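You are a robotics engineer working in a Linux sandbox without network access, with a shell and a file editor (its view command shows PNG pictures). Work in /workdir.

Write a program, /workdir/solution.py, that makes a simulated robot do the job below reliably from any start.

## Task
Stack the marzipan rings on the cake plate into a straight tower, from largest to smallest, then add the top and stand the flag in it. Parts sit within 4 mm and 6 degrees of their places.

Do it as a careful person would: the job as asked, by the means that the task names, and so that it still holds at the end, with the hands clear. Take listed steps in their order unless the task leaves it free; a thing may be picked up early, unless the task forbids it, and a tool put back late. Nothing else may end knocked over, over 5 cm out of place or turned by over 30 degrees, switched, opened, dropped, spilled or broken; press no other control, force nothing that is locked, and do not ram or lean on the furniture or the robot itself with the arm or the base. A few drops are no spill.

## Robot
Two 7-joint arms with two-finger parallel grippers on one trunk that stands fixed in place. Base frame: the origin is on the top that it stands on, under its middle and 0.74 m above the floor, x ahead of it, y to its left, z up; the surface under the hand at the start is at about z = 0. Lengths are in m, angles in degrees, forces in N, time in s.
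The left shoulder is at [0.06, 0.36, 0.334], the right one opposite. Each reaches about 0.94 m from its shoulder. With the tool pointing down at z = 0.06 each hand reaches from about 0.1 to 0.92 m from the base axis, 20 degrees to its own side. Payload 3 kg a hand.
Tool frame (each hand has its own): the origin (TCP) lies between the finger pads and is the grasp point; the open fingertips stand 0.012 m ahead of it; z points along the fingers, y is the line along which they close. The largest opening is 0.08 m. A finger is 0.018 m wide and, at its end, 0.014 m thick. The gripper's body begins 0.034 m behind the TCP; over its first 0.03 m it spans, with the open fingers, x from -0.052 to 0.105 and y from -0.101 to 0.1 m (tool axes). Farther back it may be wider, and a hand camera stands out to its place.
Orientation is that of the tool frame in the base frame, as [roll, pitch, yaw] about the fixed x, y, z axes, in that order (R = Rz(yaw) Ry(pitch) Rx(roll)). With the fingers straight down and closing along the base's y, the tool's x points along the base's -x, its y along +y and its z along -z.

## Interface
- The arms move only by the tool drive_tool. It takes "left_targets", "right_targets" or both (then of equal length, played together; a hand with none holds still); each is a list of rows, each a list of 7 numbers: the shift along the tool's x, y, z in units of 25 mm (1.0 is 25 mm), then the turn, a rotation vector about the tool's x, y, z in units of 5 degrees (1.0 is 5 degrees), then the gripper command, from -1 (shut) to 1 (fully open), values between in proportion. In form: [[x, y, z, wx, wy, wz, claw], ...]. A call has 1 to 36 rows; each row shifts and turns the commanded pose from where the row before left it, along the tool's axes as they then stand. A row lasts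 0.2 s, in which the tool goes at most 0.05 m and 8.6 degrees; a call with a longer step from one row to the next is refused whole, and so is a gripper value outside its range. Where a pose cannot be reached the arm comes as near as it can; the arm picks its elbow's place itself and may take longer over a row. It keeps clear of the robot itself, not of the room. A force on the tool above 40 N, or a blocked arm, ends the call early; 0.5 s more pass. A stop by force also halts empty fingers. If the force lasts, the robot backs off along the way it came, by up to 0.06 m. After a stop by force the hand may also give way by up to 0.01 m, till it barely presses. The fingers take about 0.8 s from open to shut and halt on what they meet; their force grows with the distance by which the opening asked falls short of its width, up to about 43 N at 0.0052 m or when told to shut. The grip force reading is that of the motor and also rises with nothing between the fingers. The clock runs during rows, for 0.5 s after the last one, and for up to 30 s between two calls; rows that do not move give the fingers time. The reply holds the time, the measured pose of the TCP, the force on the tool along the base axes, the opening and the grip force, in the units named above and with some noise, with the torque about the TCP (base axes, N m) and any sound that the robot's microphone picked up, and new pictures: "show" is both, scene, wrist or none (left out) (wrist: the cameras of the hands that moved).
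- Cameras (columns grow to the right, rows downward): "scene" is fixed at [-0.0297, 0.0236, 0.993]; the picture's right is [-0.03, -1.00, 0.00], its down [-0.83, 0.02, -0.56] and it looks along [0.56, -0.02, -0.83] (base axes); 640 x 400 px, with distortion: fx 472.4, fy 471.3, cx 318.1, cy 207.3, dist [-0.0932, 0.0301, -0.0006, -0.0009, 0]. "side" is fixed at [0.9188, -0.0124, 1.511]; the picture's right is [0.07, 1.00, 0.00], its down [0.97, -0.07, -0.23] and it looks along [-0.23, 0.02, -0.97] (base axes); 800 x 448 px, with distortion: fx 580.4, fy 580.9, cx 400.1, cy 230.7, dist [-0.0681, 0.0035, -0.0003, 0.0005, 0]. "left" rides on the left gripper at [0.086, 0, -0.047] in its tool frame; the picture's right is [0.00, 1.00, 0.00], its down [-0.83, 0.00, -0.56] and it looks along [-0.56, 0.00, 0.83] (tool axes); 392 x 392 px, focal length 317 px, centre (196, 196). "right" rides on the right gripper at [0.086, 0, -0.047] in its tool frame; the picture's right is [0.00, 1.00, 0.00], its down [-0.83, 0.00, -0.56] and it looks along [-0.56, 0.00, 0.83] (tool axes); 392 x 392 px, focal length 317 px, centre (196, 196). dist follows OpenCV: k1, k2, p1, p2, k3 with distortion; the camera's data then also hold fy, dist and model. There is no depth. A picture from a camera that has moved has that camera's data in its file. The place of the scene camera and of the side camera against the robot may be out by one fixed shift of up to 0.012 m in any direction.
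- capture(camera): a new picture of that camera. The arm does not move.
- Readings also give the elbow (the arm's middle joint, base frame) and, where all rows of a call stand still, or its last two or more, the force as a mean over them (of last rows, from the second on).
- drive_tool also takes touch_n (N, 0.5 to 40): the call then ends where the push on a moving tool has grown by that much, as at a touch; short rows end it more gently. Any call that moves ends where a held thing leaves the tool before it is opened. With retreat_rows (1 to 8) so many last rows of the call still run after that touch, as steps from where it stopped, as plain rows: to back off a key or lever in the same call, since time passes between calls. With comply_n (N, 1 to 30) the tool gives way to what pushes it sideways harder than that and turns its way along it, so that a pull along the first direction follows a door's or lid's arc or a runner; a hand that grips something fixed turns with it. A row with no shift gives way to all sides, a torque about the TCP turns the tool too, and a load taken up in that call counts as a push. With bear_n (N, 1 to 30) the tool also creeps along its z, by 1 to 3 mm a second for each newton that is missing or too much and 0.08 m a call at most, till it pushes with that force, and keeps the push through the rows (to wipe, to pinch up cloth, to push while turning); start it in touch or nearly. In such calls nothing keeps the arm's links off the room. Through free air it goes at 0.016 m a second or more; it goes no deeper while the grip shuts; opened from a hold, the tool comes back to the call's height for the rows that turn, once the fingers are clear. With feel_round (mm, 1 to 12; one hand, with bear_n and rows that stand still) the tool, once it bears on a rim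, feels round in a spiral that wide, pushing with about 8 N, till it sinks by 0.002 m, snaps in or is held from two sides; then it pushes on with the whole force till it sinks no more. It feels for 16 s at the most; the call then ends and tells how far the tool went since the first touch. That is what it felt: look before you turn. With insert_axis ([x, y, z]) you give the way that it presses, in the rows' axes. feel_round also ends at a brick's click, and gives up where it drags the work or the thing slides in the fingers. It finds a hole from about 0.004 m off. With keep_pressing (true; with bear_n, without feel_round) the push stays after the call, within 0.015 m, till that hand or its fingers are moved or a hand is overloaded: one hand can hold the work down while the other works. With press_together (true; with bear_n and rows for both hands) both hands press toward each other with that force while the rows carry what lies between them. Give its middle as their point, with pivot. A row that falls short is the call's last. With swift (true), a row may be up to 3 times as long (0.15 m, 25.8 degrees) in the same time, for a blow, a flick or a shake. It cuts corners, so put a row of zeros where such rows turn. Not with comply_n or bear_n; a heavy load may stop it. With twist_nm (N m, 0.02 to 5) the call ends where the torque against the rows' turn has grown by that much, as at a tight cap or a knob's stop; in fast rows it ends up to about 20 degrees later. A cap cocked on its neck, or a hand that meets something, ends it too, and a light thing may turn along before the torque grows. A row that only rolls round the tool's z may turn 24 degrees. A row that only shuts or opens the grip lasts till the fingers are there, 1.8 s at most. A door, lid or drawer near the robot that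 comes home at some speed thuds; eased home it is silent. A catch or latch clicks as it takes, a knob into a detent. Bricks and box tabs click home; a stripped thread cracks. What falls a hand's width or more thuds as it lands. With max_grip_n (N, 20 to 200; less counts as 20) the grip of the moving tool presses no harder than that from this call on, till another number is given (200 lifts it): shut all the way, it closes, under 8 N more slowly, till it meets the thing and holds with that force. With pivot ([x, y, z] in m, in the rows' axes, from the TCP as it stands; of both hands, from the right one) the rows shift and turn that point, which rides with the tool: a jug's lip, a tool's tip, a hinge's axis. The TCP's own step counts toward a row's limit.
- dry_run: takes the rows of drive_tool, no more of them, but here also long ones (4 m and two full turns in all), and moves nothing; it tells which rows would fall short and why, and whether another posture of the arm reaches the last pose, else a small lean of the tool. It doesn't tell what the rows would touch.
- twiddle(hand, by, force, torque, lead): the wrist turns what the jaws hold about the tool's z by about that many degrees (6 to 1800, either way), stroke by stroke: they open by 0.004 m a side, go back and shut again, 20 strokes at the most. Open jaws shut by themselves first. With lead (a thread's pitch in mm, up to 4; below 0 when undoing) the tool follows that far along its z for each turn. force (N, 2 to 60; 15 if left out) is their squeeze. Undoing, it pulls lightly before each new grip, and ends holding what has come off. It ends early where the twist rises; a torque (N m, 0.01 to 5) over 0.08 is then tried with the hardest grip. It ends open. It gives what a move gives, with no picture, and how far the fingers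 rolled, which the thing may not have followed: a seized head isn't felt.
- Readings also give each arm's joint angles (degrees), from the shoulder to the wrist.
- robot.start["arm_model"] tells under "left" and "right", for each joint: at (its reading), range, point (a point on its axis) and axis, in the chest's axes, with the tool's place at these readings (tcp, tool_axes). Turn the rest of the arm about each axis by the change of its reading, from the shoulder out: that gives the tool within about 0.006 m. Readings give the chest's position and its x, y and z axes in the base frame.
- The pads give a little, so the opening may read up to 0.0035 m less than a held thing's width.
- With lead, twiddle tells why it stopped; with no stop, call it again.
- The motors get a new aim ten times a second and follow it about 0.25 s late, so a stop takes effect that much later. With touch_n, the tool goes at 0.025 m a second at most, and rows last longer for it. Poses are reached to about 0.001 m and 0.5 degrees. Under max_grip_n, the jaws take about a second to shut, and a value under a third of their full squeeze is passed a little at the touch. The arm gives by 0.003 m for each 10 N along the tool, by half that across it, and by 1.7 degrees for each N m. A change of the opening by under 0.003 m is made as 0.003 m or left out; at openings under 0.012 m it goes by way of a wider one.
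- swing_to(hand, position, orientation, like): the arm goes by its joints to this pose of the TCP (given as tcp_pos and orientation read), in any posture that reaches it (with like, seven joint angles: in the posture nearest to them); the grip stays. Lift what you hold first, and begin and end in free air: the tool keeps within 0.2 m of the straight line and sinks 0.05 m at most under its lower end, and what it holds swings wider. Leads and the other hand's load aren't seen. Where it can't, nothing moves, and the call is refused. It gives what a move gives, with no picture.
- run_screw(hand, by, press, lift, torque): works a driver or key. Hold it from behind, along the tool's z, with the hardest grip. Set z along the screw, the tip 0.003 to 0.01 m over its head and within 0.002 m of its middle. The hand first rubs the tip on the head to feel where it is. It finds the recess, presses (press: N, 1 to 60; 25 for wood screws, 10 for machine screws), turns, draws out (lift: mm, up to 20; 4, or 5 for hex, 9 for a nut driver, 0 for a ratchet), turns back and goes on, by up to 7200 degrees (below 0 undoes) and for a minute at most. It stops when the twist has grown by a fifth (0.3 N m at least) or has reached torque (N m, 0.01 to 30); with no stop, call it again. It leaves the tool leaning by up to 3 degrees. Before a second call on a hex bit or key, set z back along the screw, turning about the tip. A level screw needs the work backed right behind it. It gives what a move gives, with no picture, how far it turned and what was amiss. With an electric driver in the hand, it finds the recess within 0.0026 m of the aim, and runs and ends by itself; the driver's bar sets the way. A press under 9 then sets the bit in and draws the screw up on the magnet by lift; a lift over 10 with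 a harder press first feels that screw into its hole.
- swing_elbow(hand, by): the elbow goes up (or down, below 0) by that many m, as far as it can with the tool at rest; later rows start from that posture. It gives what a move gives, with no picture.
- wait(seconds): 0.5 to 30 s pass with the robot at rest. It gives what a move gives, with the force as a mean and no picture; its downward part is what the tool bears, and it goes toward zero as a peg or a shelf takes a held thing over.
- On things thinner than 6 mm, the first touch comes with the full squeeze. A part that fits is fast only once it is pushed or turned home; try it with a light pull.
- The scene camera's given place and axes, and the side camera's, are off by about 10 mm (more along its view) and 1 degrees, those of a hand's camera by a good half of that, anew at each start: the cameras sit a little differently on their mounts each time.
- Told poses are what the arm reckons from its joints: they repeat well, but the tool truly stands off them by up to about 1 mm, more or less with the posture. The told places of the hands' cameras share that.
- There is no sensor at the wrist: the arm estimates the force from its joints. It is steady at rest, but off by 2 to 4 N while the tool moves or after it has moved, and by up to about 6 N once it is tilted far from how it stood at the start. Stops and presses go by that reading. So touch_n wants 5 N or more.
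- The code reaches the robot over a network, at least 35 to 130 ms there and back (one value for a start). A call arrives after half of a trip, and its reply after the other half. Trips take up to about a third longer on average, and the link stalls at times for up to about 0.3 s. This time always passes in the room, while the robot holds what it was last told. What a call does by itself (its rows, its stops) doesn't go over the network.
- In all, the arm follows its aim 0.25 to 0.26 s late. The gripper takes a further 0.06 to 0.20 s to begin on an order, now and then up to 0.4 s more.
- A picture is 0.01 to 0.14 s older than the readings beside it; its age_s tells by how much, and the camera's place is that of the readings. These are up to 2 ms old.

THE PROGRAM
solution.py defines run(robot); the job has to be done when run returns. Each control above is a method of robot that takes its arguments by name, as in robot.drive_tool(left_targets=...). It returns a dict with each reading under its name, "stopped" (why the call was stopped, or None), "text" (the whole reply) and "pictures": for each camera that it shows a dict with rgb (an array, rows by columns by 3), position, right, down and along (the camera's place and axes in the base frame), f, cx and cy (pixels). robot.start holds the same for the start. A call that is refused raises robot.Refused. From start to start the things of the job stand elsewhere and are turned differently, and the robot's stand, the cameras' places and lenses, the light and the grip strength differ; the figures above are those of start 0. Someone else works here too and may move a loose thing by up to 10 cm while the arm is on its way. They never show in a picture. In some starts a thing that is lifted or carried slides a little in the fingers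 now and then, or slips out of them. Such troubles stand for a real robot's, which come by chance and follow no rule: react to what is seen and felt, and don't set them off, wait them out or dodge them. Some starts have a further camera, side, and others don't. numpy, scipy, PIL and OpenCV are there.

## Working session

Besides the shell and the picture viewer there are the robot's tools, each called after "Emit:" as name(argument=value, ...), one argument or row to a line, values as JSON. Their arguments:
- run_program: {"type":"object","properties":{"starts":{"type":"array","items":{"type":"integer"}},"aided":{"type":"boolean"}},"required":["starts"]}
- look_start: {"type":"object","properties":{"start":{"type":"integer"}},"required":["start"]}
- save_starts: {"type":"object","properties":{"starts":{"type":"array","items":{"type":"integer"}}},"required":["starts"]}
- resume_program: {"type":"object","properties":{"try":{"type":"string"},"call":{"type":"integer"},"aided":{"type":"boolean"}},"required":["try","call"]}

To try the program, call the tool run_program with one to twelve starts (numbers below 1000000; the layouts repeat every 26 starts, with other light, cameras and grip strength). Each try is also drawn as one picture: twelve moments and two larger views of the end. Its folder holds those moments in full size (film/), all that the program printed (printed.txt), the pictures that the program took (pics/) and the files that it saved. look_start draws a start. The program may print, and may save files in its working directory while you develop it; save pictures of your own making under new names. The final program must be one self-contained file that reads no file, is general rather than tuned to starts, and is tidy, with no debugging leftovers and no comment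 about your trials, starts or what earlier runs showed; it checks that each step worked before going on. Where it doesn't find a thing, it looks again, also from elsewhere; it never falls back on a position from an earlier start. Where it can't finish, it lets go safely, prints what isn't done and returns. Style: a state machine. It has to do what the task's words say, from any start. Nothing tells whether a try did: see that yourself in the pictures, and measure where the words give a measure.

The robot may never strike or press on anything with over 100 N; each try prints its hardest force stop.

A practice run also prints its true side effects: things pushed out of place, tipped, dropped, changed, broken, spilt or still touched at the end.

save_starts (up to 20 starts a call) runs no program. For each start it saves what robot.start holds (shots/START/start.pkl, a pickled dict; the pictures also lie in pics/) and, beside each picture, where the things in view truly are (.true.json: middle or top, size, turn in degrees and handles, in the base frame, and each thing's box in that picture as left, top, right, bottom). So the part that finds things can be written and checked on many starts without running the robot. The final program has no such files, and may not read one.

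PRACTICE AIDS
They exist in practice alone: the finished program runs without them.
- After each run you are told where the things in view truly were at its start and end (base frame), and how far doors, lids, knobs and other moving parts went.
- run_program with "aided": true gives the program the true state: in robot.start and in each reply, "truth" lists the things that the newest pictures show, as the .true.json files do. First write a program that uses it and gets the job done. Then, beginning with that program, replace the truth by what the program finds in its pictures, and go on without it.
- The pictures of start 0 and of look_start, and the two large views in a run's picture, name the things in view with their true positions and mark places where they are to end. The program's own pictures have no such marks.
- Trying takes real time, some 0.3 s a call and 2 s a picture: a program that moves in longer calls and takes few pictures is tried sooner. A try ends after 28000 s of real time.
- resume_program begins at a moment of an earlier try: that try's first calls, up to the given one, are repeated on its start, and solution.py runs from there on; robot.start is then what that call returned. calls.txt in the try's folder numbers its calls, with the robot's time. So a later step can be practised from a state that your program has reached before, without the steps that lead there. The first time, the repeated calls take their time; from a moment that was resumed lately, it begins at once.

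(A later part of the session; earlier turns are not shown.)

```bash
cd /workdir/dev; cat p3_motion.py p4_grips.py
```

```text
# -------------------------------------------------------------------- motion

DOWN = np.diag([-1.0, 1.0, -1.0])
OPEN = 0.08
# The hand behind its fingers, as boxes in the tool frame: palm, camera bracket and flange.
HAND = (([-0.033, -0.102, -0.2], [0.033, 0.102, -0.034]),
        ([-0.054, -0.026, -0.11], [0.107, 0.026, -0.034]),
        ([-0.047, -0.047, -0.2], [0.047, 0.047, -0.09]))
HAND_CORNERS = np.concatenate([box_corners(*box) for box in HAND])
ARM_RADIUS = 0.058
MAX_ROWS = 36


class Setback(Exception):
    """A step did not work; the job takes stock and tries again."""


def attitude(yaw, pitch=0.0):
    """Tool axes, fingers down.  A pitch above zero raises the camera's side."""
    return turn("z", yaw) @ DOWN @ turn("y", pitch)


class Room:
    """What a hand has to keep clear of: parts, the ground and the leaflet.

    The leaflet leans back from behind the board, so all that strip is kept clear.
    """

    def __init__(self, bodies, board):
        self.points = np.concatenate([np.zeros((0, 3))] + [body.points() for body in bodies])
        self.plates = [body for body in bodies if body.shape is PLATE]
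        self.board = board

    def ground_gap(self, points):
        """The least height of the points above the table, the board or the plate's rim."""
        ground = np.full(len(points), BOARD_HEIGHT)
        if self.board:
            ground *= box_distance(self.board.local(points)[:, :2], *BOARD) < 6 * MM
        for plate in self.plates:
            radii = np.linalg.norm((points - plate.pos)[:, :2], axis=1)
            ground[radii < PLATE.radius + 6 * MM] = plate.pos[2] + PLATE.height
        return (points[:, 2] - ground).min()

    def leaflet_gap(self, points):
        if not self.board:
            return np.inf
        x, y, z = self.board.local(points).T
        face = 0.9 * (x - BOARD[0][0] + 0.02 + 0.45 * z)
        beside = np.abs(y - np.mean(BOARD, axis=0)[1]) - 0.32
        beyond = np.stack([face, beside, z - 0.255], axis=1)
        return box_distance(beyond, [-2] * 3, [0] * 3).min()

    def clearance(self, hand, pose, opening, load=None):
        """The least gap between these and the arm, the hand or the load in its fingers."""
        local = pose.local(self.points)
        local = local[np.abs(local[:, :2]).max(axis=1) < 0.2]
        mirrored = np.column_stack([local[:, 0], np.abs(local[:, 1]), local[:, 2]])
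        gaps = [box_distance(mirrored, *box).min(initial=1) for box in finger_boxes(opening)]
        corners = pose.world(HAND_CORNERS)
        gaps += [box_distance(local, *box).min(initial=1) - 3 * MM for box in HAND]
        gaps += [self.ground_gap(corners) - 3 * MM, self.leaflet_gap(corners)]
        arm = hand.forearm(pose)
        tall = self.points[self.points[:, 2] > 0.08]
        gaps += [np.linalg.norm(tall[:, None] - arm, axis=-1).min(initial=1) - ARM_RADIUS,
                 self.leaflet_gap(arm) - ARM_RADIUS]
        if load:
            points = load.points()
            box = points.min(axis=0), points.max(axis=0)
            gaps += [box_distance(local, *box).min(initial=1),
                     self.leaflet_gap(pose.world(box_corners(*box)))]
        return min(gaps)

    def route(self, hand, goal, opening, load):
        """The lowest way to the goal that keeps well clear: straight, or up, across and down."""
        ends = [(pose, self.clearance(hand, pose, opening, load)) for pose in (hand.pose, goal)]

        def slack(pose):
            wanted = min(gap - 2 * MM + 0.3 * (apart(pose.pos, end.pos)
                                               + 0.1 * np.linalg.norm(pose.axes - end.axes))
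                         for end, gap in ends)
            return self.clearance(hand, pose, opening, load) - min(wanted, 0.02)

        ways = [[goal]]
        for height in np.arange(min(hand.pose.pos[2], goal.pos[2]) + 0.03, 0.46, 0.03):
            ways.append([hand.within_reach(end.shifted(UP * (height - end.pos[2])))
                         for end, _ in ends if end.pos[2] < height] + [goal])
        for way in ways:
            if all(slack(pose) >= 0 for leg in zip([hand.pose] + way, way)
                   for pose in hand.between(*leg, np.linspace(0, 1, hand.steps(*leg, 0.02) + 1))):
                return way
        raise Setback("there is no clear way")


class Hand:
    REACH = 0.695
    MAX_TWIST = 125

    def __init__(self, robot, name):
        self.robot, self.name = robot, name
        self.side = 1 if name == "left" else -1
        self.shoulder = np.add(robot.start["chest position"],
                               robot.start["arm_model"][name]["point"][1])
        self.rest = Pose(self.shoulder + [0.6, 0.1 * self.side, 0.0], attitude(0))
        self.note(robot.start)
        self.opening = OPEN
        self.camera = Camera(self.pose, robot.start["pictures"][name])

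    def note(self, reply):
        axes = Rotation.from_euler("xyz", reply[f"{self.name}_orientation"], degrees=True)
        self.pose = Pose(np.array(reply[f"{self.name}_tcp_pos"]), axes.as_matrix())
        self.gap = reply[f"{self.name}_finger_gap"]
        self.squeeze = reply[f"{self.name}_grasp_force"]
        self.joints = reply[f"{self.name}_joint angles"]
        self.elbow = np.array(reply[f"{self.name}_elbow"])

    @property
    def holding(self):
        return self.squeeze > 1 and self.gap > 3 * MM

    @property
    def contorted(self):
        return abs(self.joints[2]) > 50

    def forearm(self, pose):
        """Middles of balls that fill the arm's end.  The forearm bulges to the inner side."""
        wrist, axis = self.wrist(pose), pose.axes[:, 2]
        back = unit(self.shoulder - wrist)
        to_elbow = unit(back + min(1.3 * (0.8 - self.stretch(pose)), 0.6) * UP)
        inward = self.side * unit(np.cross(back, axis))
        return np.array([pose.pos - 0.207 * axis] + [
            wrist + along * to_elbow + aside * inward
            for along, aside in ((0, 0), (0, 0.07), (0.07, 0), (0.07, 0.06), (0.14, 0.03))])

    def wrist(self, pose):
        axis = pose.axes[:, 2]
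        flange = pose.pos - 0.207 * axis
        back = self.shoulder - flange
        return flange + 0.088 * unit(back - (back @ axis) * axis)

    def stretch(self, pose):
        return np.linalg.norm(self.wrist(pose) - self.shoulder)

    @property
    def elbow_swing(self):
        """How far the elbow has swung aside from its highest place."""
        line = unit(self.wrist(self.pose) - self.shoulder)
        return angle_between(unit(np.cross(line, UP)), unit(np.cross(line, self.elbow - self.shoulder)))

    def easy_yaw(self, place):
        """The yaw at which the last joint is in the middle of its range."""
        x, y, _ = place - self.shoulder
        return np.degrees(np.arctan2(y, x)) - 45 * self.side

    def twist(self, pose):
        level = rotation(-lean_vector(-pose.axes[:, 2])) @ pose.axes @ DOWN
        yaw = np.degrees(np.arctan2(level[1, 0], level[0, 0]))
        return (yaw - self.easy_yaw(pose.pos) + 180) % 360 - 180

    def yaw(self, pose):
        return self.easy_yaw(pose.pos) + self.twist(pose)

    def reaches(self, pose):
        return 0.235 < self.stretch(pose) < self.REACH and abs(self.twist(pose)) < self.MAX_TWIST

    def within_reach(self, pose):
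        while self.stretch(pose) > self.REACH:
            pose = pose.shifted(5 * MM * unit((self.shoulder - pose.pos) * [1, 1, 0]))
        return pose

    def facing(self, target, distance, axes):
        """The pose with these axes from which the camera looks straight at the target."""
        mount = self.camera.told
        return Pose(target - axes @ (mount.pos + distance * mount.axes[:, 2]), axes)

    def steps(self, start, goal, pace):
        """Rows needed from pose to pose."""
        lean = angle_between(start.axes[:, 2], goal.axes[:, 2])
        swing = lean + abs(self.yaw(goal) - self.yaw(start))
        return int(max(np.linalg.norm(goal.pos - start.pos) / pace, swing / 7.5)) + 1

    def between(self, start, goal, shares):
        """Poses part of the way along, turning the way round that the last joint allows."""
        first, last = (np.concatenate([pose.pos, lean_vector(-pose.axes[:, 2]), [self.yaw(pose)]])
                       for pose in (start, goal))
        for share in shares:
            mix = first + share * (last - first)
            yield Pose(mix[:3], rotation(mix[3:6]) @ attitude(mix[6]))

    def move(self, way, pace=0.045, touch=None, look=False):
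        """Go through the poses; return the picture from the end if asked to look.

        With `touch` the move is slow and ends early at that force.
        """
        if self.elbow_swing > 20:
            self.note(self.robot.swing_elbow(hand=self.name, by=0.3))
        poses = [self.pose]
        for goal in way:
            if touch:
                lengths = [1] * self.steps(poses[-1], goal, 4.5 * MM)
            else:
                lengths = [0.4] + [1] * (self.steps(poses[-1], goal, pace) - 1) + [0.5, 0.15]
            poses += self.between(poses[-1], goal, np.cumsum(lengths) / sum(lengths))
        rows = [[*a.local(b.pos) / 0.025,
                 *Rotation.from_matrix(a.axes.T @ b.axes).as_rotvec(degrees=True) / 5]
                for a, b in zip(poses, poses[1:] + poses[-1:])]
        was_holding = self.holding
        reply = self.drive(rows, look, **({"touch_n": touch} if touch else {}))
        if was_holding and not self.holding:
            raise Setback("it slipped out of the fingers")
        if not touch and np.linalg.norm(self.pose.pos - way[-1].pos) > 8 * MM:
            raise Setback(f"the {self.name} hand fell short: {reply['stopped']}")
        return self.picture(reply["pictures"]) if look else None

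    def picture(self, shots=None):
        shots = shots or self.robot.capture(camera=self.name)["pictures"]
        return Picture(self.camera, shots[self.name], self.pose.pos, self.gap)

    def set_fingers(self, opening):
        self.opening = opening
        self.drive([[0] * 6] * 3, False, max_grip_n=20)

    def pinch(self, hold):
        """Close on a part.  The jaws only hold steady while well short of the opening asked."""
        self.set_fingers(hold.width - hold.squeeze)
        if self.opening > 0.01 and (self.squeeze < 4 or self.gap - self.opening < 1.2 * MM):
            self.set_fingers(self.opening - 3.2 * MM)
        if not self.holding or not -8 * MM < self.gap - hold.width < 4 * MM:
            raise Setback("the fingers did not close on it")

    def drive(self, rows, look, **options):
        rows = [[float(value) for value in (*row, 2 * self.opening / OPEN - 1)] for row in rows]
        while True:
            chunk, rows = rows[:MAX_ROWS], rows[MAX_ROWS:]
            reply = self.robot.drive_tool(**{f"{self.name}_targets": chunk}, **options,
                                          show="wrist" if look and not rows else "none")
            self.note(reply)
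            if reply["stopped"] or not rows:
                return reply

    def straighten(self):
        """Bring the elbow back up, with the hand at its place of rest."""
        self.note(self.robot.swing_to(hand=self.name, position=self.rest.pos.tolist(),
                                      orientation=[180, 0, 180], like=[0, 20, 0, 110, 0, 50, 0]))


# --------------------------------------------------------------------- grips

# Marzipan is soft, so the fingers are asked to close only `squeeze` past its width.
# `radius` is where the fingers hold a ring's wall, or 0 to hold the part across.
# `tips` and `waist` are the heights of the fingertips and of the pads' bearing above its underside.
Hold = namedtuple("Hold", "radius width squeeze opening tips waist", defaults=(3 * MM, 10 * MM))
Grip = namedtuple("Grip", "hand pose opening")
APPROACH = 0.045
RELEASE = 0.013


def hold_for(shape):
    width = 2 * shape.radius
    if shape is FLAG:
        return Hold(0, width, width, 0.032, 90 * MM, 101 * MM)
    if width < 0.07:
        return Hold(0, width, 5.5 * MM, width + 0.014)
    hold = Hold(shape.radius - WALL / 2 - 0.4 * MM, WALL, 3 * MM, 0.034)
    return hold._replace(tips=5 * MM) if shape is RINGS[0] else hold


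def fingertips(pose, opening):
    tips = box_corners(*finger_boxes(opening)[0])
    return pose.world(np.concatenate([tips, tips * [1, -1, 1]]))


def strain(hand, pose):
    """Cost of a pose for the arm: it likes a middling twist and some reach to spare."""
    stretch = hand.stretch(pose)
    return (hand.twist(pose) / 100) ** 2 + max(stretch - 0.64, 0.29 - stretch, 0) / 0.05


def crowding(clearance):
    return np.inf if clearance < 0.5 * MM else max(0.016 - clearance, 0) ** 2 / 0.007 ** 2


def cheapest(options, further_cost):
    """The best of (cost, option) pairs; the further cost is worked out only where it matters."""
    least, best = np.inf, None
    for cost, option in sorted(options, key=lambda pair: pair[0]):
        if cost >= least:
            break
        cost += further_cost(option)
        if cost < least:
            least, best = cost, option
    return best


def plan_grip(part, hands, room):
    """The best way, if any, to take the part with the fingers square to it and clear of the rest."""
    hold, frame = hold_for(part.shape), part.frame
    options = []
    for yaw, pitch, side in product(range(0, 360, 10), (0, -8, 8, -15, 15, -21, 21, 28),
                                    (1, -1) if hold.radius else (0,)):
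        axes = frame.axes @ attitude(yaw, pitch)
        pose = Pose(part.pos + hold.waist * part.axis + side * hold.radius * axes[:, 1], axes)
        ahead = 12 * MM + 9 * MM * np.tan(np.radians(abs(pitch)))
        pose = pose.backed(ahead - (hold.waist - hold.tips) / np.cos(np.radians(pitch)))
        rise = max(1.5 * MM - room.ground_gap(fingertips(pose, hold.opening)), 0)
        if rise > 4.5 * MM:
            continue
        pose = pose.backed(rise / np.cos(np.radians(pitch)))
        cost = ((pitch / 8) ** 2 if hold.radius else abs(pitch) / 10) + rise / (1.5 * MM)
        if part.shape is FLAG:
            toward_camera, toward_finger = part.side @ axes[:, 0], abs(part.side @ axes[:, 1])
            cost += (toward_camera > 0) + 3 * (toward_camera > 0.95) + 9 * (toward_finger > 0.6)
        for hand in hands:
            if hand.reaches(pose) and hand.reaches(pose.backed(APPROACH)):
                across = max(-hand.side * part.pos[1], 0) / 0.05
                options.append((cost + across + strain(hand, pose), Grip(hand, pose, hold.opening)))
    return cheapest(options, lambda grip: crowding(room.clearance(*grip)))


def placing_pose(load, seat, yaw):
    """The tool pose that puts the load (a body in the tool frame) upright on the seat."""
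    axes = turn("z", yaw) @ rotation(-lean_vector(DOWN @ load.axis)) @ DOWN
    return Pose(seat - axes @ load.pos, axes)


def plan_placing(hand, load, seat, room):
    """The best yaw for setting the load down."""
    options = []
    for yaw in range(0, 360, 15):
        pose = placing_pose(load, seat, yaw)
        if hand.reaches(pose) and hand.reaches(pose.shifted(0.07 * UP)):
            swing = abs(hand.yaw(pose) - hand.yaw(hand.pose))
            options.append((strain(hand, pose) + swing / 90, yaw))
    yaw = cheapest(options, lambda yaw: crowding(
        room.clearance(hand, placing_pose(load, seat, yaw), hand.gap + RELEASE) - 5 * MM))
    if yaw is None:
        raise Setback("there is no room to set it down")
    return yaw


def plan_view(hand, target, distance, yaw, pitch, room, screens):
    """A pose near the one asked for from which the target is seen free of the screens."""
    options = []
    for turned, tipped, farther in product(range(-180, 180, 20), (0, -12, 15, -30), (1, 1.3, 1.7)):
        pose = hand.facing(target, distance * farther, attitude(yaw + turned, pitch + tipped))
        if pitch + tipped > -20 and hand.reaches(pose):
            swing = abs(hand.yaw(pose) - yaw)
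            cost = swing / 60 + abs(tipped) / 15 + 3 * (farther - 1) + strain(hand, pose)
            options.append((cost, pose))

    def hindrance(pose):
        eye = pose.world(hand.camera.told.pos)
        hidden = any(screen.covers(eye, target[None], 0.025)[0] for screen in screens)
        return 3 * hidden + crowding(room.clearance(hand, pose, OPEN) - 0.01)

    pose = cheapest(options, hindrance)
    if not pose:
        raise Setback("there is no room to look")
    return pose
```

```bash
cd /workdir/dev; cat p5_job.py
```

```text
# ----------------------------------------------------------------------- job

ORDER = RINGS + [TOP, FLAG]
FLAG_DEPTH = 23.5 * MM
HOVER = 0.055
WELL_PLACED = 2.2 * MM
MAX_TILT = 40
MAX_TRIES = 7
MAX_SETBACKS = 25
# Yaw, pitch, distance and aim beside the plate of the views that calibrate a camera.
CALIBRATION_VIEWS = ((-20, 0, 0.32, 0.12), (45, -12, 0.23, 0.0), (90, 15, 0.38, 0.15),
                     (135, 0, 0.3, 0.08))


class Job:
    """The state machine.  Each state does one step and returns the next state."""

    def __init__(self, robot):
        self.robot = robot
        self.hands = [Hand(robot, "left"), Hand(robot, "right")]
        self.hand = self.hands[0]
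        self.uncalibrated = list(self.hands)
        self.plate = self.holder = self.board = self.overview = None
        self.plate_found = False
        self.loose = {}
        self.tower = []
        self.grip = self.gripped = self.load = self.imprint = self.last_seen = None
        self.tries = Counter()
        self.setbacks = 0
        self.faults = []

    def run(self):
        state = self.choose
        while state:
            try:
                state = state()
            except (Setback, self.robot.Refused) as trouble:
                self.setbacks += 1
                print(f"{self.shape.name}: {trouble}")
                state = self.recover if self.setbacks < MAX_SETBACKS else self.finish

    # ---- states

    def choose(self):
        if self.uncalibrated or not self.plate_found:
            return self.find_plate
        if len(self.tower) == len(ORDER):
            return self.finish
        self.tries[self.shape] += 1
        if self.tries[self.shape] > MAX_TRIES:
            return self.finish
        return self.inspect if self.shape in self.loose else self.search

    def find_plate(self):
        for picture in self.lookouts(self.uncalibrated[:1] or self.hands):
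            if not self.plate_found:
                self.spot_plate(picture)
            if not self.board:
                self.spot_board(picture)
            if self.plate_found and self.board:
                self.overview = picture
                return self.calibrate if self.uncalibrated else self.choose
        self.faults.append("the plate or the board was not found")
        return self.finish

    def calibrate(self):
        """Learn how the camera sits on the hand from views of the plate and the parts."""
        hand, plate, camera = self.hand, self.plate, self.hand.camera
        pictures = [self.overview]
        for yaw, pitch, distance, aside in CALIBRATION_VIEWS:
            target = plate.middle + [0.03, hand.side * aside, 0]
            yaw -= 15 * (self.setbacks % 4)
            pictures.append(self.look(hand, target, distance, -hand.side * yaw, pitch))
        fit([(picture, plate) for picture in pictures], {plate: LEVEL}, (), WIDEST, camera)
        if not (compare(pictures, plate, ()).good()
                and all(compare([picture], plate, ()).share > 0.4 for picture in pictures)):
            self.plate_found, camera.mount = False, camera.told
            raise Setback("the views of the plate disagree")
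        camera.doubt = MM
        self.see_holder(pictures)
        self.discover(pictures)
        sightings = [(picture, body) for picture, body in product(pictures, self.bodies())
                     if body.shape is not FLAG and picture.overlooks(body)
                     and match([picture], body, NEARBY, self.screens(body.shape), NARROW).good()]
        fit(sightings, {body: LEVEL if body.tilt < 2 else LOOSE for _, body in sightings},
            self.screens(), NARROW, camera)
        self.loose[FLAG] = Body(FLAG, self.holder.pos)
        fly_cloth(pictures, self.loose[FLAG])
        self.uncalibrated.remove(hand)
        return self.choose

    def search(self):
        """Look for the part from place after place; then once more, taking nothing as known."""
        for _ in range(2):
            for picture in self.lookouts(self.hands):
                self.refresh(picture)
                if self.shape in self.loose:
                    return self.inspect
            self.loose = {shape: body for shape, body in self.loose.items() if shape is FLAG}
        self.faults.append(f"the {self.shape.name} was not found")
        return self.finish

    def inspect(self):
        """Measure the part from near by and again from just above the grip."""
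        shape = self.shape
        part = self.loose[shape]
        self.last_seen = part.pos
        grip = plan_grip(part, self.hands, self.room(shape))
        hand = grip.hand if grip else self.hand_for(part.pos)
        first = self.look(hand, part.middle, 0.17 + max(2 * shape.radius, shape.height) / 2,
                          hand.yaw(grip.pose) if grip else 0)
        self.refresh(first)
        if shape not in self.loose:
            raise Setback("it is no longer where it was")
        part = self.loose[shape]
        grip = plan_grip(part, [hand], self.room(shape))
        if not grip:
            raise Setback("there is no room to take it")
        hand.opening = grip.opening
        second = self.travel(grip.pose.backed(APPROACH), look=True)
        found = self.settle([first, second], part)
        if not (found.good() and compare([second], found.body, self.screens(shape)).good(seen=0)):
            raise Setback("the two views of it disagree")
        self.loose[shape] = found.body
        start, end = part.frame, found.body.frame
        if np.linalg.norm(end.pos - start.pos) > 5 * MM or angle_between(part.axis, found.body.axis) > 7:
            return self.choose
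        self.grip = Pose(end.world(start.local(grip.pose.pos)),
                         end.axes @ start.axes.T @ grip.pose.axes)
        return self.grasp

    def grasp(self):
        hand, shape = self.hand, self.shape
        part = self.loose[shape]
        picture = hand.move([self.grip], touch=8, look=True)
        if np.linalg.norm(hand.pose.pos - self.grip.pos) > 3 * MM:
            raise Setback("the fingers met something on the way down")
        there = match([picture], part, NEARBY, self.screens(shape), NARROW)
        DEV("share at grip", round(there.share, 2), round(there.seen, 2), np.round((there.body.pos - part.pos) @ hand.pose.axes / MM, 1))
        if there.seen > 0.1 and (there.share < 0.4 or apart(there.body.pos, part.pos) > 4 * MM):
            raise Setback("it is not between the fingers")
        hold = hold_for(shape)
        hand.pinch(hold)
        self.load = self.gripped = self.loose.pop(shape).carried(self.grip, TOOL)
        if hold.radius:
            self.load.side = -unit(self.load.pos * [0, 1, 0])
        if shape is RINGS[0] and apart(part.pos, self.seat()) < 0.02:
            return self.slide_home
        self.imprint = Imprint(hand.picture(), self.load) if shape in RINGS else None
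        hand.move([hand.pose.shifted(0.035 * part.axis)], pace=0.02)
        return self.carry

    def slide_home(self):
        """Centre the first ring.  On the plate, the rim leaves too little of it to lift it by."""
        self.shift_load(self.seat() + 0.5 * MM * UP, touch=8)
        self.let_go()
        return self.verify

    def carry(self):
        """Bring the part over the tower and see how it and the tower stand."""
        yaw = plan_placing(self.hand, self.load, self.seat(), self.room(self.shape, tower=False))
        above = self.seat() + UP * (FLAG_DEPTH + 0.03 if self.shape is FLAG else HOVER)
        picture = self.travel(placing_pose(self.load, above, yaw), look=True)
        if not self.see_load(picture):
            raise Setback("it has shifted too far in the fingers")
        self.see_tower(picture)
        return self.set_down

    def set_down(self):
        self.put(self.seat())
        return self.verify

    def verify(self):
        """Measure the part on the tower; it is taken again if it does not sit well."""
        shape, hand = self.shape, self.hand
        part, pictures = self.loose[shape], []
        yaw = hand.yaw(hand.pose)
        for turned in (0, -np.copysign(80, hand.twist(hand.pose))):
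            pictures.append(self.look(hand, part.middle, 0.2 + shape.height / 2, yaw + turned))
            self.see_plate(pictures[-1])
            found = self.settle(pictures, part)
            off = apart(found.body.pos, self.seat())
            sits = (found.good(seen=0.25) and abs(found.body.pos[2] - self.seat()[2]) < 4 * MM
                    and found.body.tilt < (6 if shape is FLAG else 4))
            if sits and off < WELL_PLACED and shape is not FLAG:
                break
        del self.loose[shape]
        if sits and off < WELL_PLACED + 0.3 * MM * self.tries[shape]:
            print(f"{shape.name}: in place, {off / MM:.1f} mm and {found.body.tilt:.1f} degrees off")
            self.tower.append(found.body)
            self.last_seen = None
        elif found.good(seen=0.25):
            print(f"{shape.name}: {off / MM:.1f} mm and {found.body.tilt:.1f} degrees off")
            self.loose[shape] = found.body
        else:
            self.last_seen = self.seat()
        return self.choose

    def recover(self):
        """Get the hand empty and free again."""
        hand = self.hand
        if self.load and hand.holding:
            if self.shape is FLAG:
                return self.back_off
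            self.put_aside()
            return self.choose
        if self.load:
            self.last_seen, self.load = self.held.pos * [1, 1, 0], None
        if hand.squeeze > 1:
            hand.set_fingers(min(hand.gap + RELEASE, OPEN))
        if hand.pose.pos[2] < 0.3:
            hand.move([hand.within_reach(hand.pose.backed(0.04))], pace=0.02)
        return self.choose

    def back_off(self):
        """Lift the flag clear and turn the hand, to see it and the top from another side."""
        hand = self.hand
        self.tries[FLAG] += 1
        if self.tries[FLAG] > MAX_TRIES:
            return self.finish
        hand.move([hand.within_reach(hand.pose.shifted(0.03 * UP))], pace=0.02)
        spin = turn("z", -np.copysign(50, hand.twist(hand.pose)))
        self.travel(Pose(hand.pose.pos, spin @ hand.pose.axes))
        return self.carry

    def finish(self):
        """Let go of anything still held, take the hands away and say what is left undone."""
        for step in (self.put_aside, self.let_go, self.rest_hands):
            try:
                step()
            except (Setback, self.robot.Refused) as trouble:
                self.faults.append(str(trouble))
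        left = [shape.name for shape in ORDER[len(self.tower):]]
        print("Not done: " + ", ".join(left) if left else "The tower is complete.")
        for fault in self.faults:
            print(fault)

    # ---- what is known

    @property
    def shape(self):
        """The part whose turn it is."""
        return ORDER[min(len(self.tower), len(ORDER) - 1)]

    @property
    def held(self):
        """The load, in the base frame."""
        return self.load.carried(TOOL, self.hand.pose)

    def seat(self):
        """Where that part belongs."""
        if self.shape is FLAG:
            return self.tower[-1].pos + UP * (TOP.height - FLAG_DEPTH)
        return self.plate.pos + UP * (PLATE_FLOOR + len(self.tower) * RINGS[0].height)

    def bodies(self):
        return [body for body in (self.plate, self.holder, *self.tower, *self.loose.values()) if body]

    def hand_for(self, place):
        return self.hands[int(place[1] < 0)]

    def overhang(self, body):
        """How far a body's middle lies beyond the board's edge; below zero over the board."""
        return box_distance(self.board.local(body.pos)[:2], *BOARD)

    def rests(self, body, picture):
        """Whether a part seen at this height can rest there.  One of the wrong size cannot."""
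        slack = 0.025 * np.linalg.norm(picture.pose.pos - body.pos)
        sunk = self.overhang(body) < -4 * MM and body.pos[2] < BOARD_HEIGHT - slack
        if sunk or body.lowest < -slack or body.tilt > MAX_TILT:
            return False
        return body.lowest < BOARD_HEIGHT + slack or body.shape is self.shape and any(
            apart(body.pos, other.pos) < body.shape.radius + other.shape.radius
            and body.lowest < other.pos[2] + other.shape.height + slack
            for other in self.bodies() if other.shape is not body.shape)

    def screens(self, shape=None):
        """The bodies that hide or blur the outline of this shape."""
        return [body for body in self.bodies() if body.shape not in (shape, PLATE)]

    def room(self, without=None, tower=True):
        return Room([body for body in self.bodies() if body.shape is not without
                     and (tower or body not in (self.plate, *self.tower))], self.board)

    # ---- seeing

    def spot_plate(self, picture):
        for place in likely_places(picture, PLATE, BOARD_HEIGHT, 3):
            found = match([picture], Body(PLATE, place), Belief((0.03,) * 3, LEVEL.tilt),
                          self.screens())
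            if found.good(seen=0.3) and abs(found.body.pos[2] - BOARD_HEIGHT) < 0.03:
                self.move_plate(np.append(found.body.pos[:2], BOARD_HEIGHT))
                self.plate_found = True
                return

    def move_plate(self, place):
        for body in self.tower:
            body.pos = body.pos + (place - self.plate.pos)
        self.plate = Body(PLATE, place)

    def spot_board(self, picture):
        """Find the flag holder: a round thing under the cloth, about which the board's edges fit."""
        best = 1.6
        for place in likely_places(picture, HOLDER, BOARD_HEIGHT, 30):
            found = match([picture], Body(HOLDER, place), LEVEL, (), NARROW)
            if found.share < 0.45:
                continue
            board = max((Pose(found.body.pos, turn("z", yaw)) for yaw in range(-12, 13)),
                        key=lambda board: board_contrast(picture, board))
            flag = Body(FLAG, board.pos)
            score = found.share + fly_cloth([picture], flag) + board_contrast(picture, board) / 60
            if score > best:
                best, self.board, self.holder = score, board, Body(HOLDER, board.pos)
                self.loose[FLAG] = flag

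    def settle(self, pictures, guess):
        """Fit a part near a guess; it counts as lying level if that fits about as well."""
        others = self.screens(guess.shape)
        free = match_loose(pictures, guess, others)
        if guess.shape is FLAG:
            return free
        place, radius = free.body.pos, guess.shape.radius
        overhang = self.overhang(free.body)
        height = BOARD_HEIGHT if overhang < radius / 2 else 0
        if apart(place, self.seat()) < 0.025:
            height = self.seat()[2]
        sight = place - pictures[-1].pose.pos
        level = match(pictures, guess.upright(place + sight * (height - place[2]) / sight[2]),
                      LEVEL, others, NARROW)
        on_edge = -8 * MM < overhang < radius + 8 * MM
        return level if level.share > min(free.share - 0.07, 1 if on_edge else 0.7) else free

    def discover(self, pictures):
        """Find in the first picture the parts whose places are unknown; the others check them."""
        accounted = [body.shape for body in (*self.bodies(), self.load) if body]
        picture, finds = pictures[0], []
        for shape in (shape for shape in ORDER[:-1] if shape not in accounted):
            places = likely_places(picture, shape, BOARD_HEIGHT, 3)
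            for place in places + [self.seat()] * (shape is self.shape and self.tries[shape] > 1):
                found = match_loose([picture], Body(shape, place), self.screens())
                if found.share > 0.5 and picture.overlooks(found.body):
                    found = self.settle([p for p in pictures if p.overlooks(found.body)], found.body)
                    if found.good(seen=0.6) and self.rests(found.body, picture):
                        finds.append(found)
        for found in sorted(finds, key=lambda found: -found.share):
            body = found.body
            if body.shape not in self.loose and not any(
                    picture.lines_up(body, other) for other in self.loose.values()
                    if other.shape is not FLAG):
                self.loose[body.shape] = body

    def discover_flag(self, picture):
        self.see_holder([picture])
        for place in (self.holder.pos, self.seat()):
            flag = Body(FLAG, place)
            if fly_cloth([picture], flag) > 0.3:
                found = self.settle([picture], flag)
                if found.good(seen=0.25):
                    self.loose[FLAG] = found.body

    def refresh(self, picture):
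        """Bring all that the picture shows up to date."""
        self.see_plate(picture)
        for shape, body in list(self.loose.items()):
            seen = compare([picture], body, self.screens(shape))
            doubted = seen.seen > 0.5 and seen.share < 0.8 and picture.overlooks(body)
            if shape is self.shape or doubted and shape is not FLAG:
                found = self.settle([picture], body)
                if found.good(seen=0.25) and self.rests(found.body, picture):
                    self.loose[shape] = found.body
                else:
                    del self.loose[shape]
        self.discover([picture])
        if self.shape is FLAG and FLAG not in self.loose:
            self.discover_flag(picture)

    def see_holder(self, pictures):
        found = match_holder(pictures, self.holder)
        if found.good():
            self.holder, self.board = found.body, Pose(found.body.pos, self.board.axes)

    def see_plate(self, picture):
        if not picture.overlooks(self.plate):
            return
        others = self.screens() + ([self.load.carried(TOOL, picture.tool)] if self.load else [])
        found = match([picture], self.plate, Belief((3 * MM, 3 * MM, 0.1 * MM), LEVEL.tilt), others)
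        if found.good(seen=0.2):
            self.move_plate(found.body.pos)
        elif found.seen > 0.2 and found.share < 0.4:
            self.plate_found = False
            raise Setback("the plate is no longer where it was")

    def see_tower(self, picture):
        self.see_plate(picture)
        if self.shape is FLAG:
            found = match([picture], self.tower[-1], LEVEL,
                          [*self.screens(TOP), self.load.carried(TOOL, picture.tool)], NARROW)
            if found.good(seen=0.25):
                self.tower[-1] = found.body

    def see_load(self, picture):
        """See how the part now lies in the fingers; return whether that could be made out."""
        if self.imprint:
            seen = self.imprint.follow(picture)
            DEV("imprint", round(self.imprint.likeness, 3), np.round(self.imprint.slide[:3] / MM, 1), np.round(np.degrees(self.imprint.slide[3:]), 1))
        else:
            found = match_held(picture, self.gripped, hold_for(self.shape).waist,
                               self.screens() if self.shape is TOP else ())
            DEV("held", round(found.share, 2), round(found.seen, 2), np.round(picture.tool.local(found.body.pos) / MM, 1), np.round(found.body.axis @ picture.tool.axes, 3))
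            seen = found.body.carried(picture.tool, TOOL) if found.good(seen=0.1) else None
        self.load = seen or self.load
        return seen is not None

    # ---- moving

    def travel(self, goal, look=False):
        hand = self.hand
        way = self.room().route(hand, goal, max(hand.gap, hand.opening), self.load)
        return hand.move(way, 0.035 if self.load else 0.045, look=look)

    def use(self, hand):
        """Give the work to this hand, with the other one out of its way."""
        for other in self.hands:
            away = np.linalg.norm(other.pose.pos - other.rest.pos) > 0.02
            if away and other is not hand or other.contorted:
                self.hand = other
                self.travel(other.rest)
                if other.contorted:
                    other.straighten()
        self.hand = hand

    def rest_hands(self):
        self.use(None)

    def look(self, hand, target, distance, yaw, pitch=0):
        self.use(hand)
        hand.opening = OPEN
        screens = [body for body in self.screens(self.shape)
                   if body.middle[2] > target[2] + 0.02 and apart(body.pos, target) > 0.02]
        return self.travel(plan_view(hand, target, distance, yaw, pitch, self.room(), screens), True)

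    def lookouts(self, hands):
        """Yield pictures of where the part was last seen, then of all that is within reach."""
        spots = [] if self.last_seen is None else [(self.last_seen, 0.33, 10)]
        spots += [((0.58, 0.22 * hand.side, 0), 0.54, 34) for hand in hands]
        spots += [((x, y * hand.side, 0), 0.38, 34) for hand in hands
                  for x, y in ((0.72, 0.1), (0.45, 0.1), (0.4, 0.42), (0.72, 0.42))]
        for place, distance, pitch in spots:
            yield self.look(self.hand_for(place), np.array(place), distance, 0, pitch)

    def put(self, seat):
        """Lower the load onto the seat by touch, or till the fingers near the plate's rim."""
        hand, shape = self.hand, self.load.shape
        yaw = np.degrees(np.arctan2(*(hand.pose.axes @ placing_pose(self.load, seat, 0).axes.T)[1::-1, 0]))
        near = seat + UP * (FLAG_DEPTH * (shape is FLAG) + 0.011)
        for _ in range(3):
            self.see_load(hand.move([placing_pose(self.load, near, yaw)], pace=0.02, look=True))
            if apart(self.held.pos, seat) < 2 * MM and self.held.tilt < 1.2:
                break
        tips = fingertips(placing_pose(self.load, seat, yaw), hand.gap + RELEASE)
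        lift = max(1.5 * MM - self.room().ground_gap(tips), -2 * MM)
        self.shift_load(seat + lift * UP, touch=5)
        if self.held.pos[2] > seat[2] + max(lift + 3 * MM, 9 * MM):
            raise Setback("it met something on the way down")
        self.let_go()
        self.loose[shape].pos = seat

    def shift_load(self, place, **options):
        return self.hand.move([self.hand.pose.shifted(place - self.held.pos)], **options)

    def let_go(self):
        hand = self.hand
        if self.load:
            self.loose[self.load.shape] = self.load.carried(TOOL, hand.pose)
            self.load = None
            hand.set_fingers(min(hand.gap + RELEASE, OPEN))
            hand.move([hand.pose.backed(0.035)], pace=0.025)

    def put_aside(self):
        """Set the load down on the nearest free spot of the board; the flag, in its holder."""
        if not self.load:
            return
        hand, shape = self.hand, self.load.shape
        spots = [self.holder.pos]
        if shape is not FLAG:
            ranges = [np.arange(low + shape.radius, high - shape.radius, 0.02)
                      for low, high in zip(*BOARD)]
            spots = self.board.world(np.array(list(product(*ranges, [0.0]))))

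        def cost(spot):
            gap = min(apart(spot, body.pos) - body.shape.radius - shape.radius
                      for body in self.bodies())
            return apart(spot, hand.rest.pos) + 20 * max(0.045 - gap, 0)

        spot = min(spots, key=cost)
        yaw = plan_placing(hand, self.load, spot, self.room(HOLDER))
        self.travel(placing_pose(self.load, spot + HOVER * UP, yaw))
        self.put(spot)


def run(robot):
    Job(robot).run()
```

```bash
cd /workdir/dev; cat tail_dev.py extra_drop.py common.py resume.py; cat /tmp/tr.py /tmp/bel.py /tmp/v.py /tmp/acc.py /tmp/hist.py; ls ../runs | tail -30
```

```text
import pickle as _pickle, time as _time, traceback as _tb, sys as _sys


_out = []
_print = print


def DEV(*a):
    _out.append(' '.join(map(str, a)))


def print(*a):
    DEV(*a)
    if 'in place' not in a[0]: _print(*a)


class _Rec:
    def __init__(self, robot):
        self.robot, self.start, self.Refused, self.log, self.job, self.n = robot, robot.start, robot.Refused, [], None, 0
        self.cpu = _time.process_time(); self.truth = {}

    def __getattr__(self, name):
        def call(**kw):
            f = _sys._getframe(1); stack = []
            while f: stack.append(f.f_code.co_name); f = f.f_back
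            stack = [s for s in stack[::-1] if hasattr(Job, s) and s not in ('run',)]
            cpu = _time.process_time() - self.cpu
            rep = getattr(self.robot, name)(**kw); self.n += 1
            job = self.job; h = job.hand.name if job.hand else 'left'
            tag = '/'.join(stack) + ' ' + job.shape.name
            snap = dict(bodies=[(b.shape.name, b.pos.copy(), b.axis.copy()) for b in job.bodies()], load=job.load and (job.load.shape.name, job.load.pos.copy(), job.load.axis.copy()), mounts={x.name: tuple(x.camera.mount) for x in job.hands}, n=self.n)
            self.log.append((tag, {**rep, 'snap': snap}))
            if h + '_tcp_pos' in rep:
                rows = kw.get(h + '_targets', [])
                extra = ''
                for o in rep.get('truth') or []:
                    nm = f"{o['size'][0] * 1000:.0f} mm ring" if o['name'] == 'marzipan ring' else o['name'].split()[-1]
                    c = np.array(o['centre'])
                    if nm == job.shape.name and job.load:
                        ax = Rotation.from_euler('xyz', rep[h + '_orientation'], degrees=True).as_matrix()
                        extra += f" held true {np.round((c - rep[h + '_tcp_pos']) @ ax * 1000, 1)} tilt {o.get('tilt')} est {np.round(job.load.middle * 1000, 1)}"
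                    elif nm in self.truth and nm not in ('leaflet',) and np.linalg.norm(c - self.truth[nm]) > 0.0025:
                        extra += f" MOVED {nm} {self.truth[nm]}->{c} tilt {o.get('tilt')}"
                    self.truth[nm] = c
                DEV(f"   [{self.n}] t={rep['time_s']} cpu={cpu:.1f} {tag} {h[0]} {name if name != 'drive_tool' else len(rows)} p={rep[h + '_tcp_pos']} o={rep[h + '_orientation']} F={rep[h + '_contact_force']} gap={rep[h + '_finger_gap']} {rep[h + '_grasp_force']} q={[round(q) for q in rep[h + '_joint angles']]} {(rep['stopped'] or '')[:110]}{extra}")
            self.cpu = _time.process_time()
            return rep
        return call


_make = Job


def run(robot):
    rec = _Rec(robot)
    rec.job = job = _make(rec)
    try:
        job.run()
    except Exception:
        _tb.print_exc(file=_sys.stdout)
    finally:
        for h in job.hands: DEV(h.name, 'mount', np.round(h.camera.told.local(h.camera.mount.pos) * 1000, 1))
        open('dev.txt', 'w').write('\n'.join(_out) + '\n')
        _pickle.dump((rec.start, rec.log), open('log.pkl', 'wb'))

_travel = Job.travel
_rng = None
_dropped = set()
def _dropping(self, goal, look=False):
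    global _rng
    if _rng is None:
        _rng = np.random.default_rng(int(abs(self.robot.start['left_tcp_pos'][0] + self.robot.start['right_tcp_pos'][1]) * 1e4))
    hand = self.hand
    if self.load and self.shape is not FLAG and self.shape not in _dropped and _rng.random() < 0.35:
        _dropped.add(self.shape)
        way = self.room().route(hand, goal, max(hand.gap, hand.opening), self.load)
        legs = list(zip([hand.pose] + way, way))
        lengths = np.array([np.linalg.norm(b.pos - a.pos) for a, b in legs])
        k = _rng.choice(len(legs), p=lengths / lengths.sum())
        stop = next(hand.between(*legs[k], [_rng.random()]))
        hand.move(way[:k] + [stop], 0.035)
        _print('TEST DROP', self.shape.name, np.round(self.held.pos, 3), 'from seat', round(apart(self.held.pos, self.seat()), 3))
        hand.set_fingers(hand.gap + 0.008)
        raise Setback("it slipped out of the fingers")
    return _travel(self, goal, look)
Job.travel = _dropping
import sys,pickle,time; sys.path.insert(0,'/workdir/dev')
from sheet import sheet
import glob
src=''.join(open(f).read() for f in sorted(glob.glob('/workdir/dev/p[0-9]_*.py')))
exec(compile(src,'sol','exec'))
np.set_printoptions(precision=2,suppress=True,linewidth=200)
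def tool_of(r,h): return Pose(np.array(r[h+'_tcp_pos']),Rotation.from_euler('xyz',r[h+'_orientation'],degrees=True).as_matrix())
def load(run):
    st,log=pickle.load(open(f'/workdir/runs/{run}/log.pkl','rb'))
    cams={h:Camera(tool_of(st,h),st['pictures'][h]) for h in('left','right')}
    P=[]
    for tag,r in log:
        for h,s in r['pictures'].items():
            if h in cams and h+'_tcp_pos' in r:
                p=Picture(cams[h],s,r[h+'_tcp_pos'],r[h+'_finger_gap']); p.tag=tag; p.hand=h; p.truth=r.get('truth'); P.append(p)
    return st,cams,P
def tbody(o):
    n=o['name']; c=np.array(o['centre'])
    sh=RINGS[round((.145-o['size'][0])/.01)] if n=='marzipan ring' else TOP if 'top' in n else PLATE if 'plate' in n else FLAG if 'flag' in n else None
    if sh is None: return None
    if sh is FLAG: c=c-.02*np.array([np.cos(np.radians(o['yaw'])),np.sin(np.radians(o['yaw'])),0])
    b=Body(sh,c-UP*sh.height/2); b.ttilt=o['tilt']; return b
def tbodies(T): return {b.shape:b for b in map(tbody,T) if b}
def draw(p,bodies,others=(),sc=2):
    im=cv2.resize(p.rgb[...,::-1].astype('u1'),None,fx=sc,fy=sc,interpolation=cv2.INTER_CUBIC)
    for b in bodies:
        e=find_edges(p,b,[o for o in others if o is not b],1.5*MM); ok=e.found&(abs(edge_misses(p,b,e)[0])<2.2)
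        for u,k in zip(p.project(b.frame.world(e.points))[0],ok):
            cv2.circle(im,tuple(int(a) for a in (u+.5)*sc*8-4),9,(0,255,0) if k else (255,0,255),-1,cv2.LINE_AA,3)
    return im
def mount(c): return c.told.local(c.mount.pos)*1000,np.degrees(Rotation.from_matrix(c.told.axes.T@c.mount.axes).as_rotvec())

def use_mounts(cams):
    M=pickle.load(open('/workdir/v/mounts.pkl','rb'))
    for c in cams.values():
        k=tuple(np.round(c.told.pos,7))
        if k in M: c.mount=Pose(*M[k]); c.doubt=MM

import json,os
def load_pics(run):
    """pictures of a run without a log, from its pics folder"""
    s=int(run.split('start')[1]); d=f'/workdir/runs/{run}/pics'
    def shot(f):
        j=json.load(open(f[:-3]+'json')); j['rgb']=cv2.imread(f)[...,::-1]; return j
    st=pickle.load(open(f'/workdir/shots/{s}/start.pkl','rb')) if os.path.exists(f'/workdir/shots/{s}/start.pkl') else None
    cams={h:Camera(tool_of(st,h),st['pictures'][h]) for h in('left','right')}
    P=[]
    for f in sorted(glob.glob(d+'/*.png'),key=lambda f:int(os.path.basename(f).split('_')[0])):
        n,h=os.path.basename(f)[:-4].split('_')
        if h in cams and int(n)>0:
            j=shot(f); c=cams[h]; ax=Camera.axes_of(j)@c.told.axes.T
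            p=Picture(c,j,np.array(j['position'])-ax@c.told.pos,0.08); p.hand=h; p.n=int(n); P.append(p)
    return st,cams,P
def start_truth(s):
    T={}
    for f in glob.glob(f'/workdir/shots/{s}/pics/*.true.json'):
        d=json.load(open(f)); d=d if isinstance(d,list) else d.get('things',d)
        for o in d: T[(o['name'],round(o['size'][0],3))]=o
    return list(T.values())
class R: pass
def new_job(st):
    r=R(); r.start=st; return Job(r)
def snaps(run):
    """pictures by call number, each with the camera mount and the beliefs of that moment"""
    st,log=pickle.load(open(f'/workdir/runs/{run}/log.pkl','rb'))
    out={}
    for k,(tag,r) in enumerate(log):
        for h,s in r['pictures'].items():
            if h in ('left','right') and h+'_tcp_pos' in r:
                cam=Camera(tool_of(st,h),st['pictures'][h]); nx=log[min(k+1,len(log)-1)][1]['snap']
                cam.mount=Pose(*nx['mounts'][h]); cam.doubt=MM
                p=Picture(cam,s,r[h+'_tcp_pos'],r[h+'_finger_gap']); p.tag=tag; p.hand=h; p.truth=r.get('truth')
                S={x.name:x for x in ORDER+[PLATE,HOLDER]}
                p.before={S[n]:Body(S[n],a,b) for n,a,b in r['snap']['bodies']}
                p.after={S[n]:Body(S[n],a,b) for n,a,b in nx['bodies']}
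                l=r['snap']['load']; p.load=l and Body(S[l[0]],l[1],l[2])
                out[r['snap']['n']]=p
    return out
def grid(ims,name,cols=3):
    ims=list(ims)
    while len(ims)%cols: ims.append(ims[0]*0)
    cv2.imwrite(f'/workdir/v/{name}.png',np.vstack([np.hstack(ims[i:i+cols]) for i in range(0,len(ims),cols)]))
def oval(pics,body,others):
    """level fit with an extra stretch: returns pos, mean radius error, ovality amplitude and direction"""
    b=match(pics,body,LEVEL,others,NARROW).body
    E=[find_edges(p,b,others,3.5*MM) for p in pics]
    def res(x):
        out=[]
        for p,e in zip(pics,E):
            q=e.points.copy(); a=np.arctan2(q[:,1],q[:,0]); r=np.hypot(q[:,0],q[:,1])
            q[:,:2]*=(1+(x[2]+x[3]*np.cos(2*a)+x[4]*np.sin(2*a))*MM/b.shape.radius)[:,None]
            px,_=p.project(b.pos+q+np.array([x[0],x[1],0])*MM)
            out.append(((px-e.pixels)*e.normals).sum(1)[e.found])
        return np.concatenate(out)
    r=least_squares(res,np.zeros(5),loss='cauchy',f_scale=.7); x=r.x
    return f'pos {np.round(b.pos[:2]*1000+x[:2],1)} dr {x[2]:.2f} oval {np.hypot(x[3],x[4]):.2f} short dir {(np.degrees(np.arctan2(x[4],x[3]))/2+90)%180:.0f} med {np.median(abs(r.fun)):.2f}'
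"""resume.py RUN N [extra.py]: build a solution.py that goes on from call N of RUN"""
import sys,pickle,base64,glob,zlib
import numpy as np
run,n=sys.argv[1],int(sys.argv[2])
st,log=pickle.load(open(f'/workdir/runs/{run}/log.pkl','rb'))
snap=log[n][1]['snap']
st={k:v for k,v in st.items() if k not in('text',)}
st['pictures']={h:{k:v for k,v in s.items() if k!='rgb'} for h,s in st['pictures'].items()}
yaw=[o for o in st['truth'] if 'board' in o['name']][0]['yaw']-90
blob=base64.b64encode(zlib.compress(pickle.dumps((st,snap,yaw)))).decode()
src=''.join(open(f).read() for f in sorted(glob.glob('/workdir/dev/p[0-9]_*.py')))+open('/workdir/dev/tail_dev.py').read()
src+=f'''
def _restore(rec):
    import base64, zlib
    st, snap, yaw = _pickle.loads(zlib.decompress(base64.b64decode("{blob}")))
    now, rec.start = rec.start, st
    job = Job(rec)
    S = {{x.name: x for x in ORDER + [PLATE, HOLDER]}}
    B = {{S[n]: Body(S[n], a, b) for n, a, b in snap['bodies']}}
    job.plate, job.holder = B.pop(PLATE), B.pop(HOLDER)
    job.board = Pose(job.holder.pos, turn('z', yaw))
    if FLAG in B: B[FLAG].side = job.board.axes[:, 1]
    job.tower = [B.pop(s) for s in ORDER if s in B and apart(B[s].pos, job.plate.pos) < .01]
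    job.loose, job.uncalibrated, job.plate_found = B, [], True
    for h in job.hands:
        h.note(now); h.camera.mount = Pose(*snap['mounts'][h.name]); h.camera.doubt = MM
    job.hand = max(job.hands, key=lambda h: np.linalg.norm(h.pose.pos - h.rest.pos))
    return job
_make = _restore
'''
if len(sys.argv)>3: src+=open(sys.argv[3]).read()
open('/workdir/solution.py','w').write(src); print(log[n-1][0],'->',log[n][0])
exec(open('/workdir/dev/common.py').read())
run,a,b=sys.argv[1],int(sys.argv[2]),int(sys.argv[3])
st,log=pickle.load(open(f'/workdir/runs/{run}/log.pkl','rb'))
prev={}
for t,r in log:
    n=r['snap']['n']; T=tbodies(r.get('truth') or [])
    ch=[f'{s.name[:3]} {np.round(x.middle*1000).astype(int)}' for s,x in T.items() if s in prev and np.abs(prev[s]-x.middle).max()>1e-4]
    prev.update({s:x.middle for s,x in T.items()})
    if a<=n<=b:
        h=t and [h for h in('left','right') if h+'_tcp_pos' in r and r[h+'_tcp_pos'][2]<.33]
        print(n,t,[(r[x+'_tcp_pos'],r[x+'_contact_force']) for x in h],ch)
import sys; sys.path.insert(0,'/workdir/dev')
exec(open('/workdir/dev/common.py').read())
run,n=sys.argv[1],int(sys.argv[2])
st,log=pickle.load(open(f'/workdir/runs/{run}/log.pkl','rb'))
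T={}
for t,r in log[:n]: T.update({b.shape.name:b for b in tbodies(r.get('truth') or []).values()})
print(run,log[n][0])
for nm,a,b in log[n][1]['snap']['bodies']:
    e=(a-T[nm].pos)*1000 if nm in T else np.zeros(3)
    if len(sys.argv)>3 or np.abs(e).max()>2.5 or 'flag' in nm: print(' ',nm,a*1000,'tilt',round(angle_between(b,UP),1),'err',e, T[nm].ttilt if nm in T else '')
print('  known',len(log[n][1]['snap']['bodies']))
import sys; sys.path.insert(0,'/workdir/dev')
exec(open('/workdir/dev/common.py').read())
ims=[]
for a in sys.argv[2:]:
    run,ns=a.split(':'); S=snaps(run)
    for n in map(int,ns.split(',')):
        p=S[n]; B=list(p.after.values())
        im=draw(p,B,[b for b in B if b.shape is not PLATE],2)[::1]
        for b in B:
            u=p.project(b.middle)[0]*2
            cv2.putText(im,b.shape.name.split()[0],(int(u[0])-12,int(u[1])+4),0,.45,(0,255,255),1,cv2.LINE_AA)
        cv2.putText(im,f'{run} {n} {p.tag}',(5,15),0,.5,(0,0,255),1,cv2.LINE_AA)
        ims.append(cv2.resize(im,(660,660),interpolation=cv2.INTER_AREA))
grid(ims,sys.argv[1],min(3,len(ims)))
import sys; sys.path.insert(0,'/workdir/dev')
exec(open('/workdir/dev/common.py').read())
A=[]
for run in sys.argv[1:]:
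    st,log=pickle.load(open(f'/workdir/runs/{run}/log.pkl','rb'))
    print(run)
    T={}
    for k,(tag,r) in enumerate(log):
        T.update({b.shape.name:b for b in tbodies(r.get('truth') or []).values()})
        if tag.startswith('set_down/put/let_go') and not log[k-1][0].startswith('set_down/put/let_go'):
            nm=tag.split(' ',1)[1]
            h=[h for h in('left','right') if log[k-1][1][h+'_grasp_force']>1]
            if not h: continue
            h=h[0]; pr=log[k-1][1]; tool=tool_of(pr,h); snap=pr['snap']
            pl=[a for n,a,b in snap['bodies'] if n=='plate'][0]
            est=tool.world(snap['load'][1])
            j=k
            while j<len(log)-1 and log[j][0].endswith(nm): j+=1
            T2=dict(T); T2.update({b.shape.name:b for b in tbodies(log[j-1][1].get('truth') or []).values()})
            ver=[a for n,a,b in log[j][1]['snap']['bodies'] if n==nm]; pl2=[a for n,a,b in log[j][1]['snap']['bodies'] if n=='plate'][0]
            tt=lambda v:(v*[1,1,0]@tool.axes)[:2]*1000
            if not ver: continue
            row=np.r_[tt(T2[nm].pos-T2['plate'].pos),tt(est-pl),tt(ver[0]-pl2),tt(pl-T2['plate'].pos),tt(ver[0]-T2[nm].pos)]
            print(f'{nm:12s} {h[0]} true off {row[:2]} est at release {row[2:4]} verify {row[4:6]} plate err {row[6:8]} part err {row[8:]} z {ver[0][2]*1000:.1f}')
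            A.append((nm,row))
for nm in [s.name for s in ORDER]:
    R=np.array([r for n,r in A if n==nm])
    if len(R): print(nm,R.mean(0),'rms',np.sqrt((R[:,:2]**2).sum(1).mean()).round(2))
import sys; sys.path.insert(0,'/workdir/dev')
exec(open('/workdir/dev/common.py').read())
for run in sys.argv[1:]:
    st,log=pickle.load(open(f'/workdir/runs/{run}/log.pkl','rb'))
    T={b.shape.name:b for b in tbodies(st['truth']).values()}; prev={}
    print(run)
    for k,(t,r) in enumerate(log):
        B={nm:(a,b) for nm,a,b in r['snap']['bodies']}
        for nm in T:
            if nm=='flag' or (r['snap']['load'] and r['snap']['load'][0]==nm) or 'put' in t: continue
            e=(B[nm][0]-T[nm].pos)*1000 if nm in B else None
            s='none' if e is None else 'ok' if np.abs(e).max()<4 else f'{np.round(e)} tilt {angle_between(B[nm][1],UP):.0f}/{T[nm].ttilt}'
            if s!=prev.get(nm,'none') and (s!='ok' or nm in prev and prev[nm] not in('none',)) : print('  after',k,log[k-1][0],':',nm,s)
            prev[nm]=s
        T.update({b.shape.name:b for b in tbodies(r.get('truth') or []).values()})
019_start0
019_start12
019_start24
019_start28
019_start29
019_start31
019_start33
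019_start4
020_start0
020_start12
020_start29
020_start31
020_start40
020_start41
020_start42
020_start43
020_start44
020_start45
020_start46
020_start47
021_start12
021_start45
021_start46
021_start48
022_start49
022_start50
022_start51
022_start52
022_start53
022_start54
```

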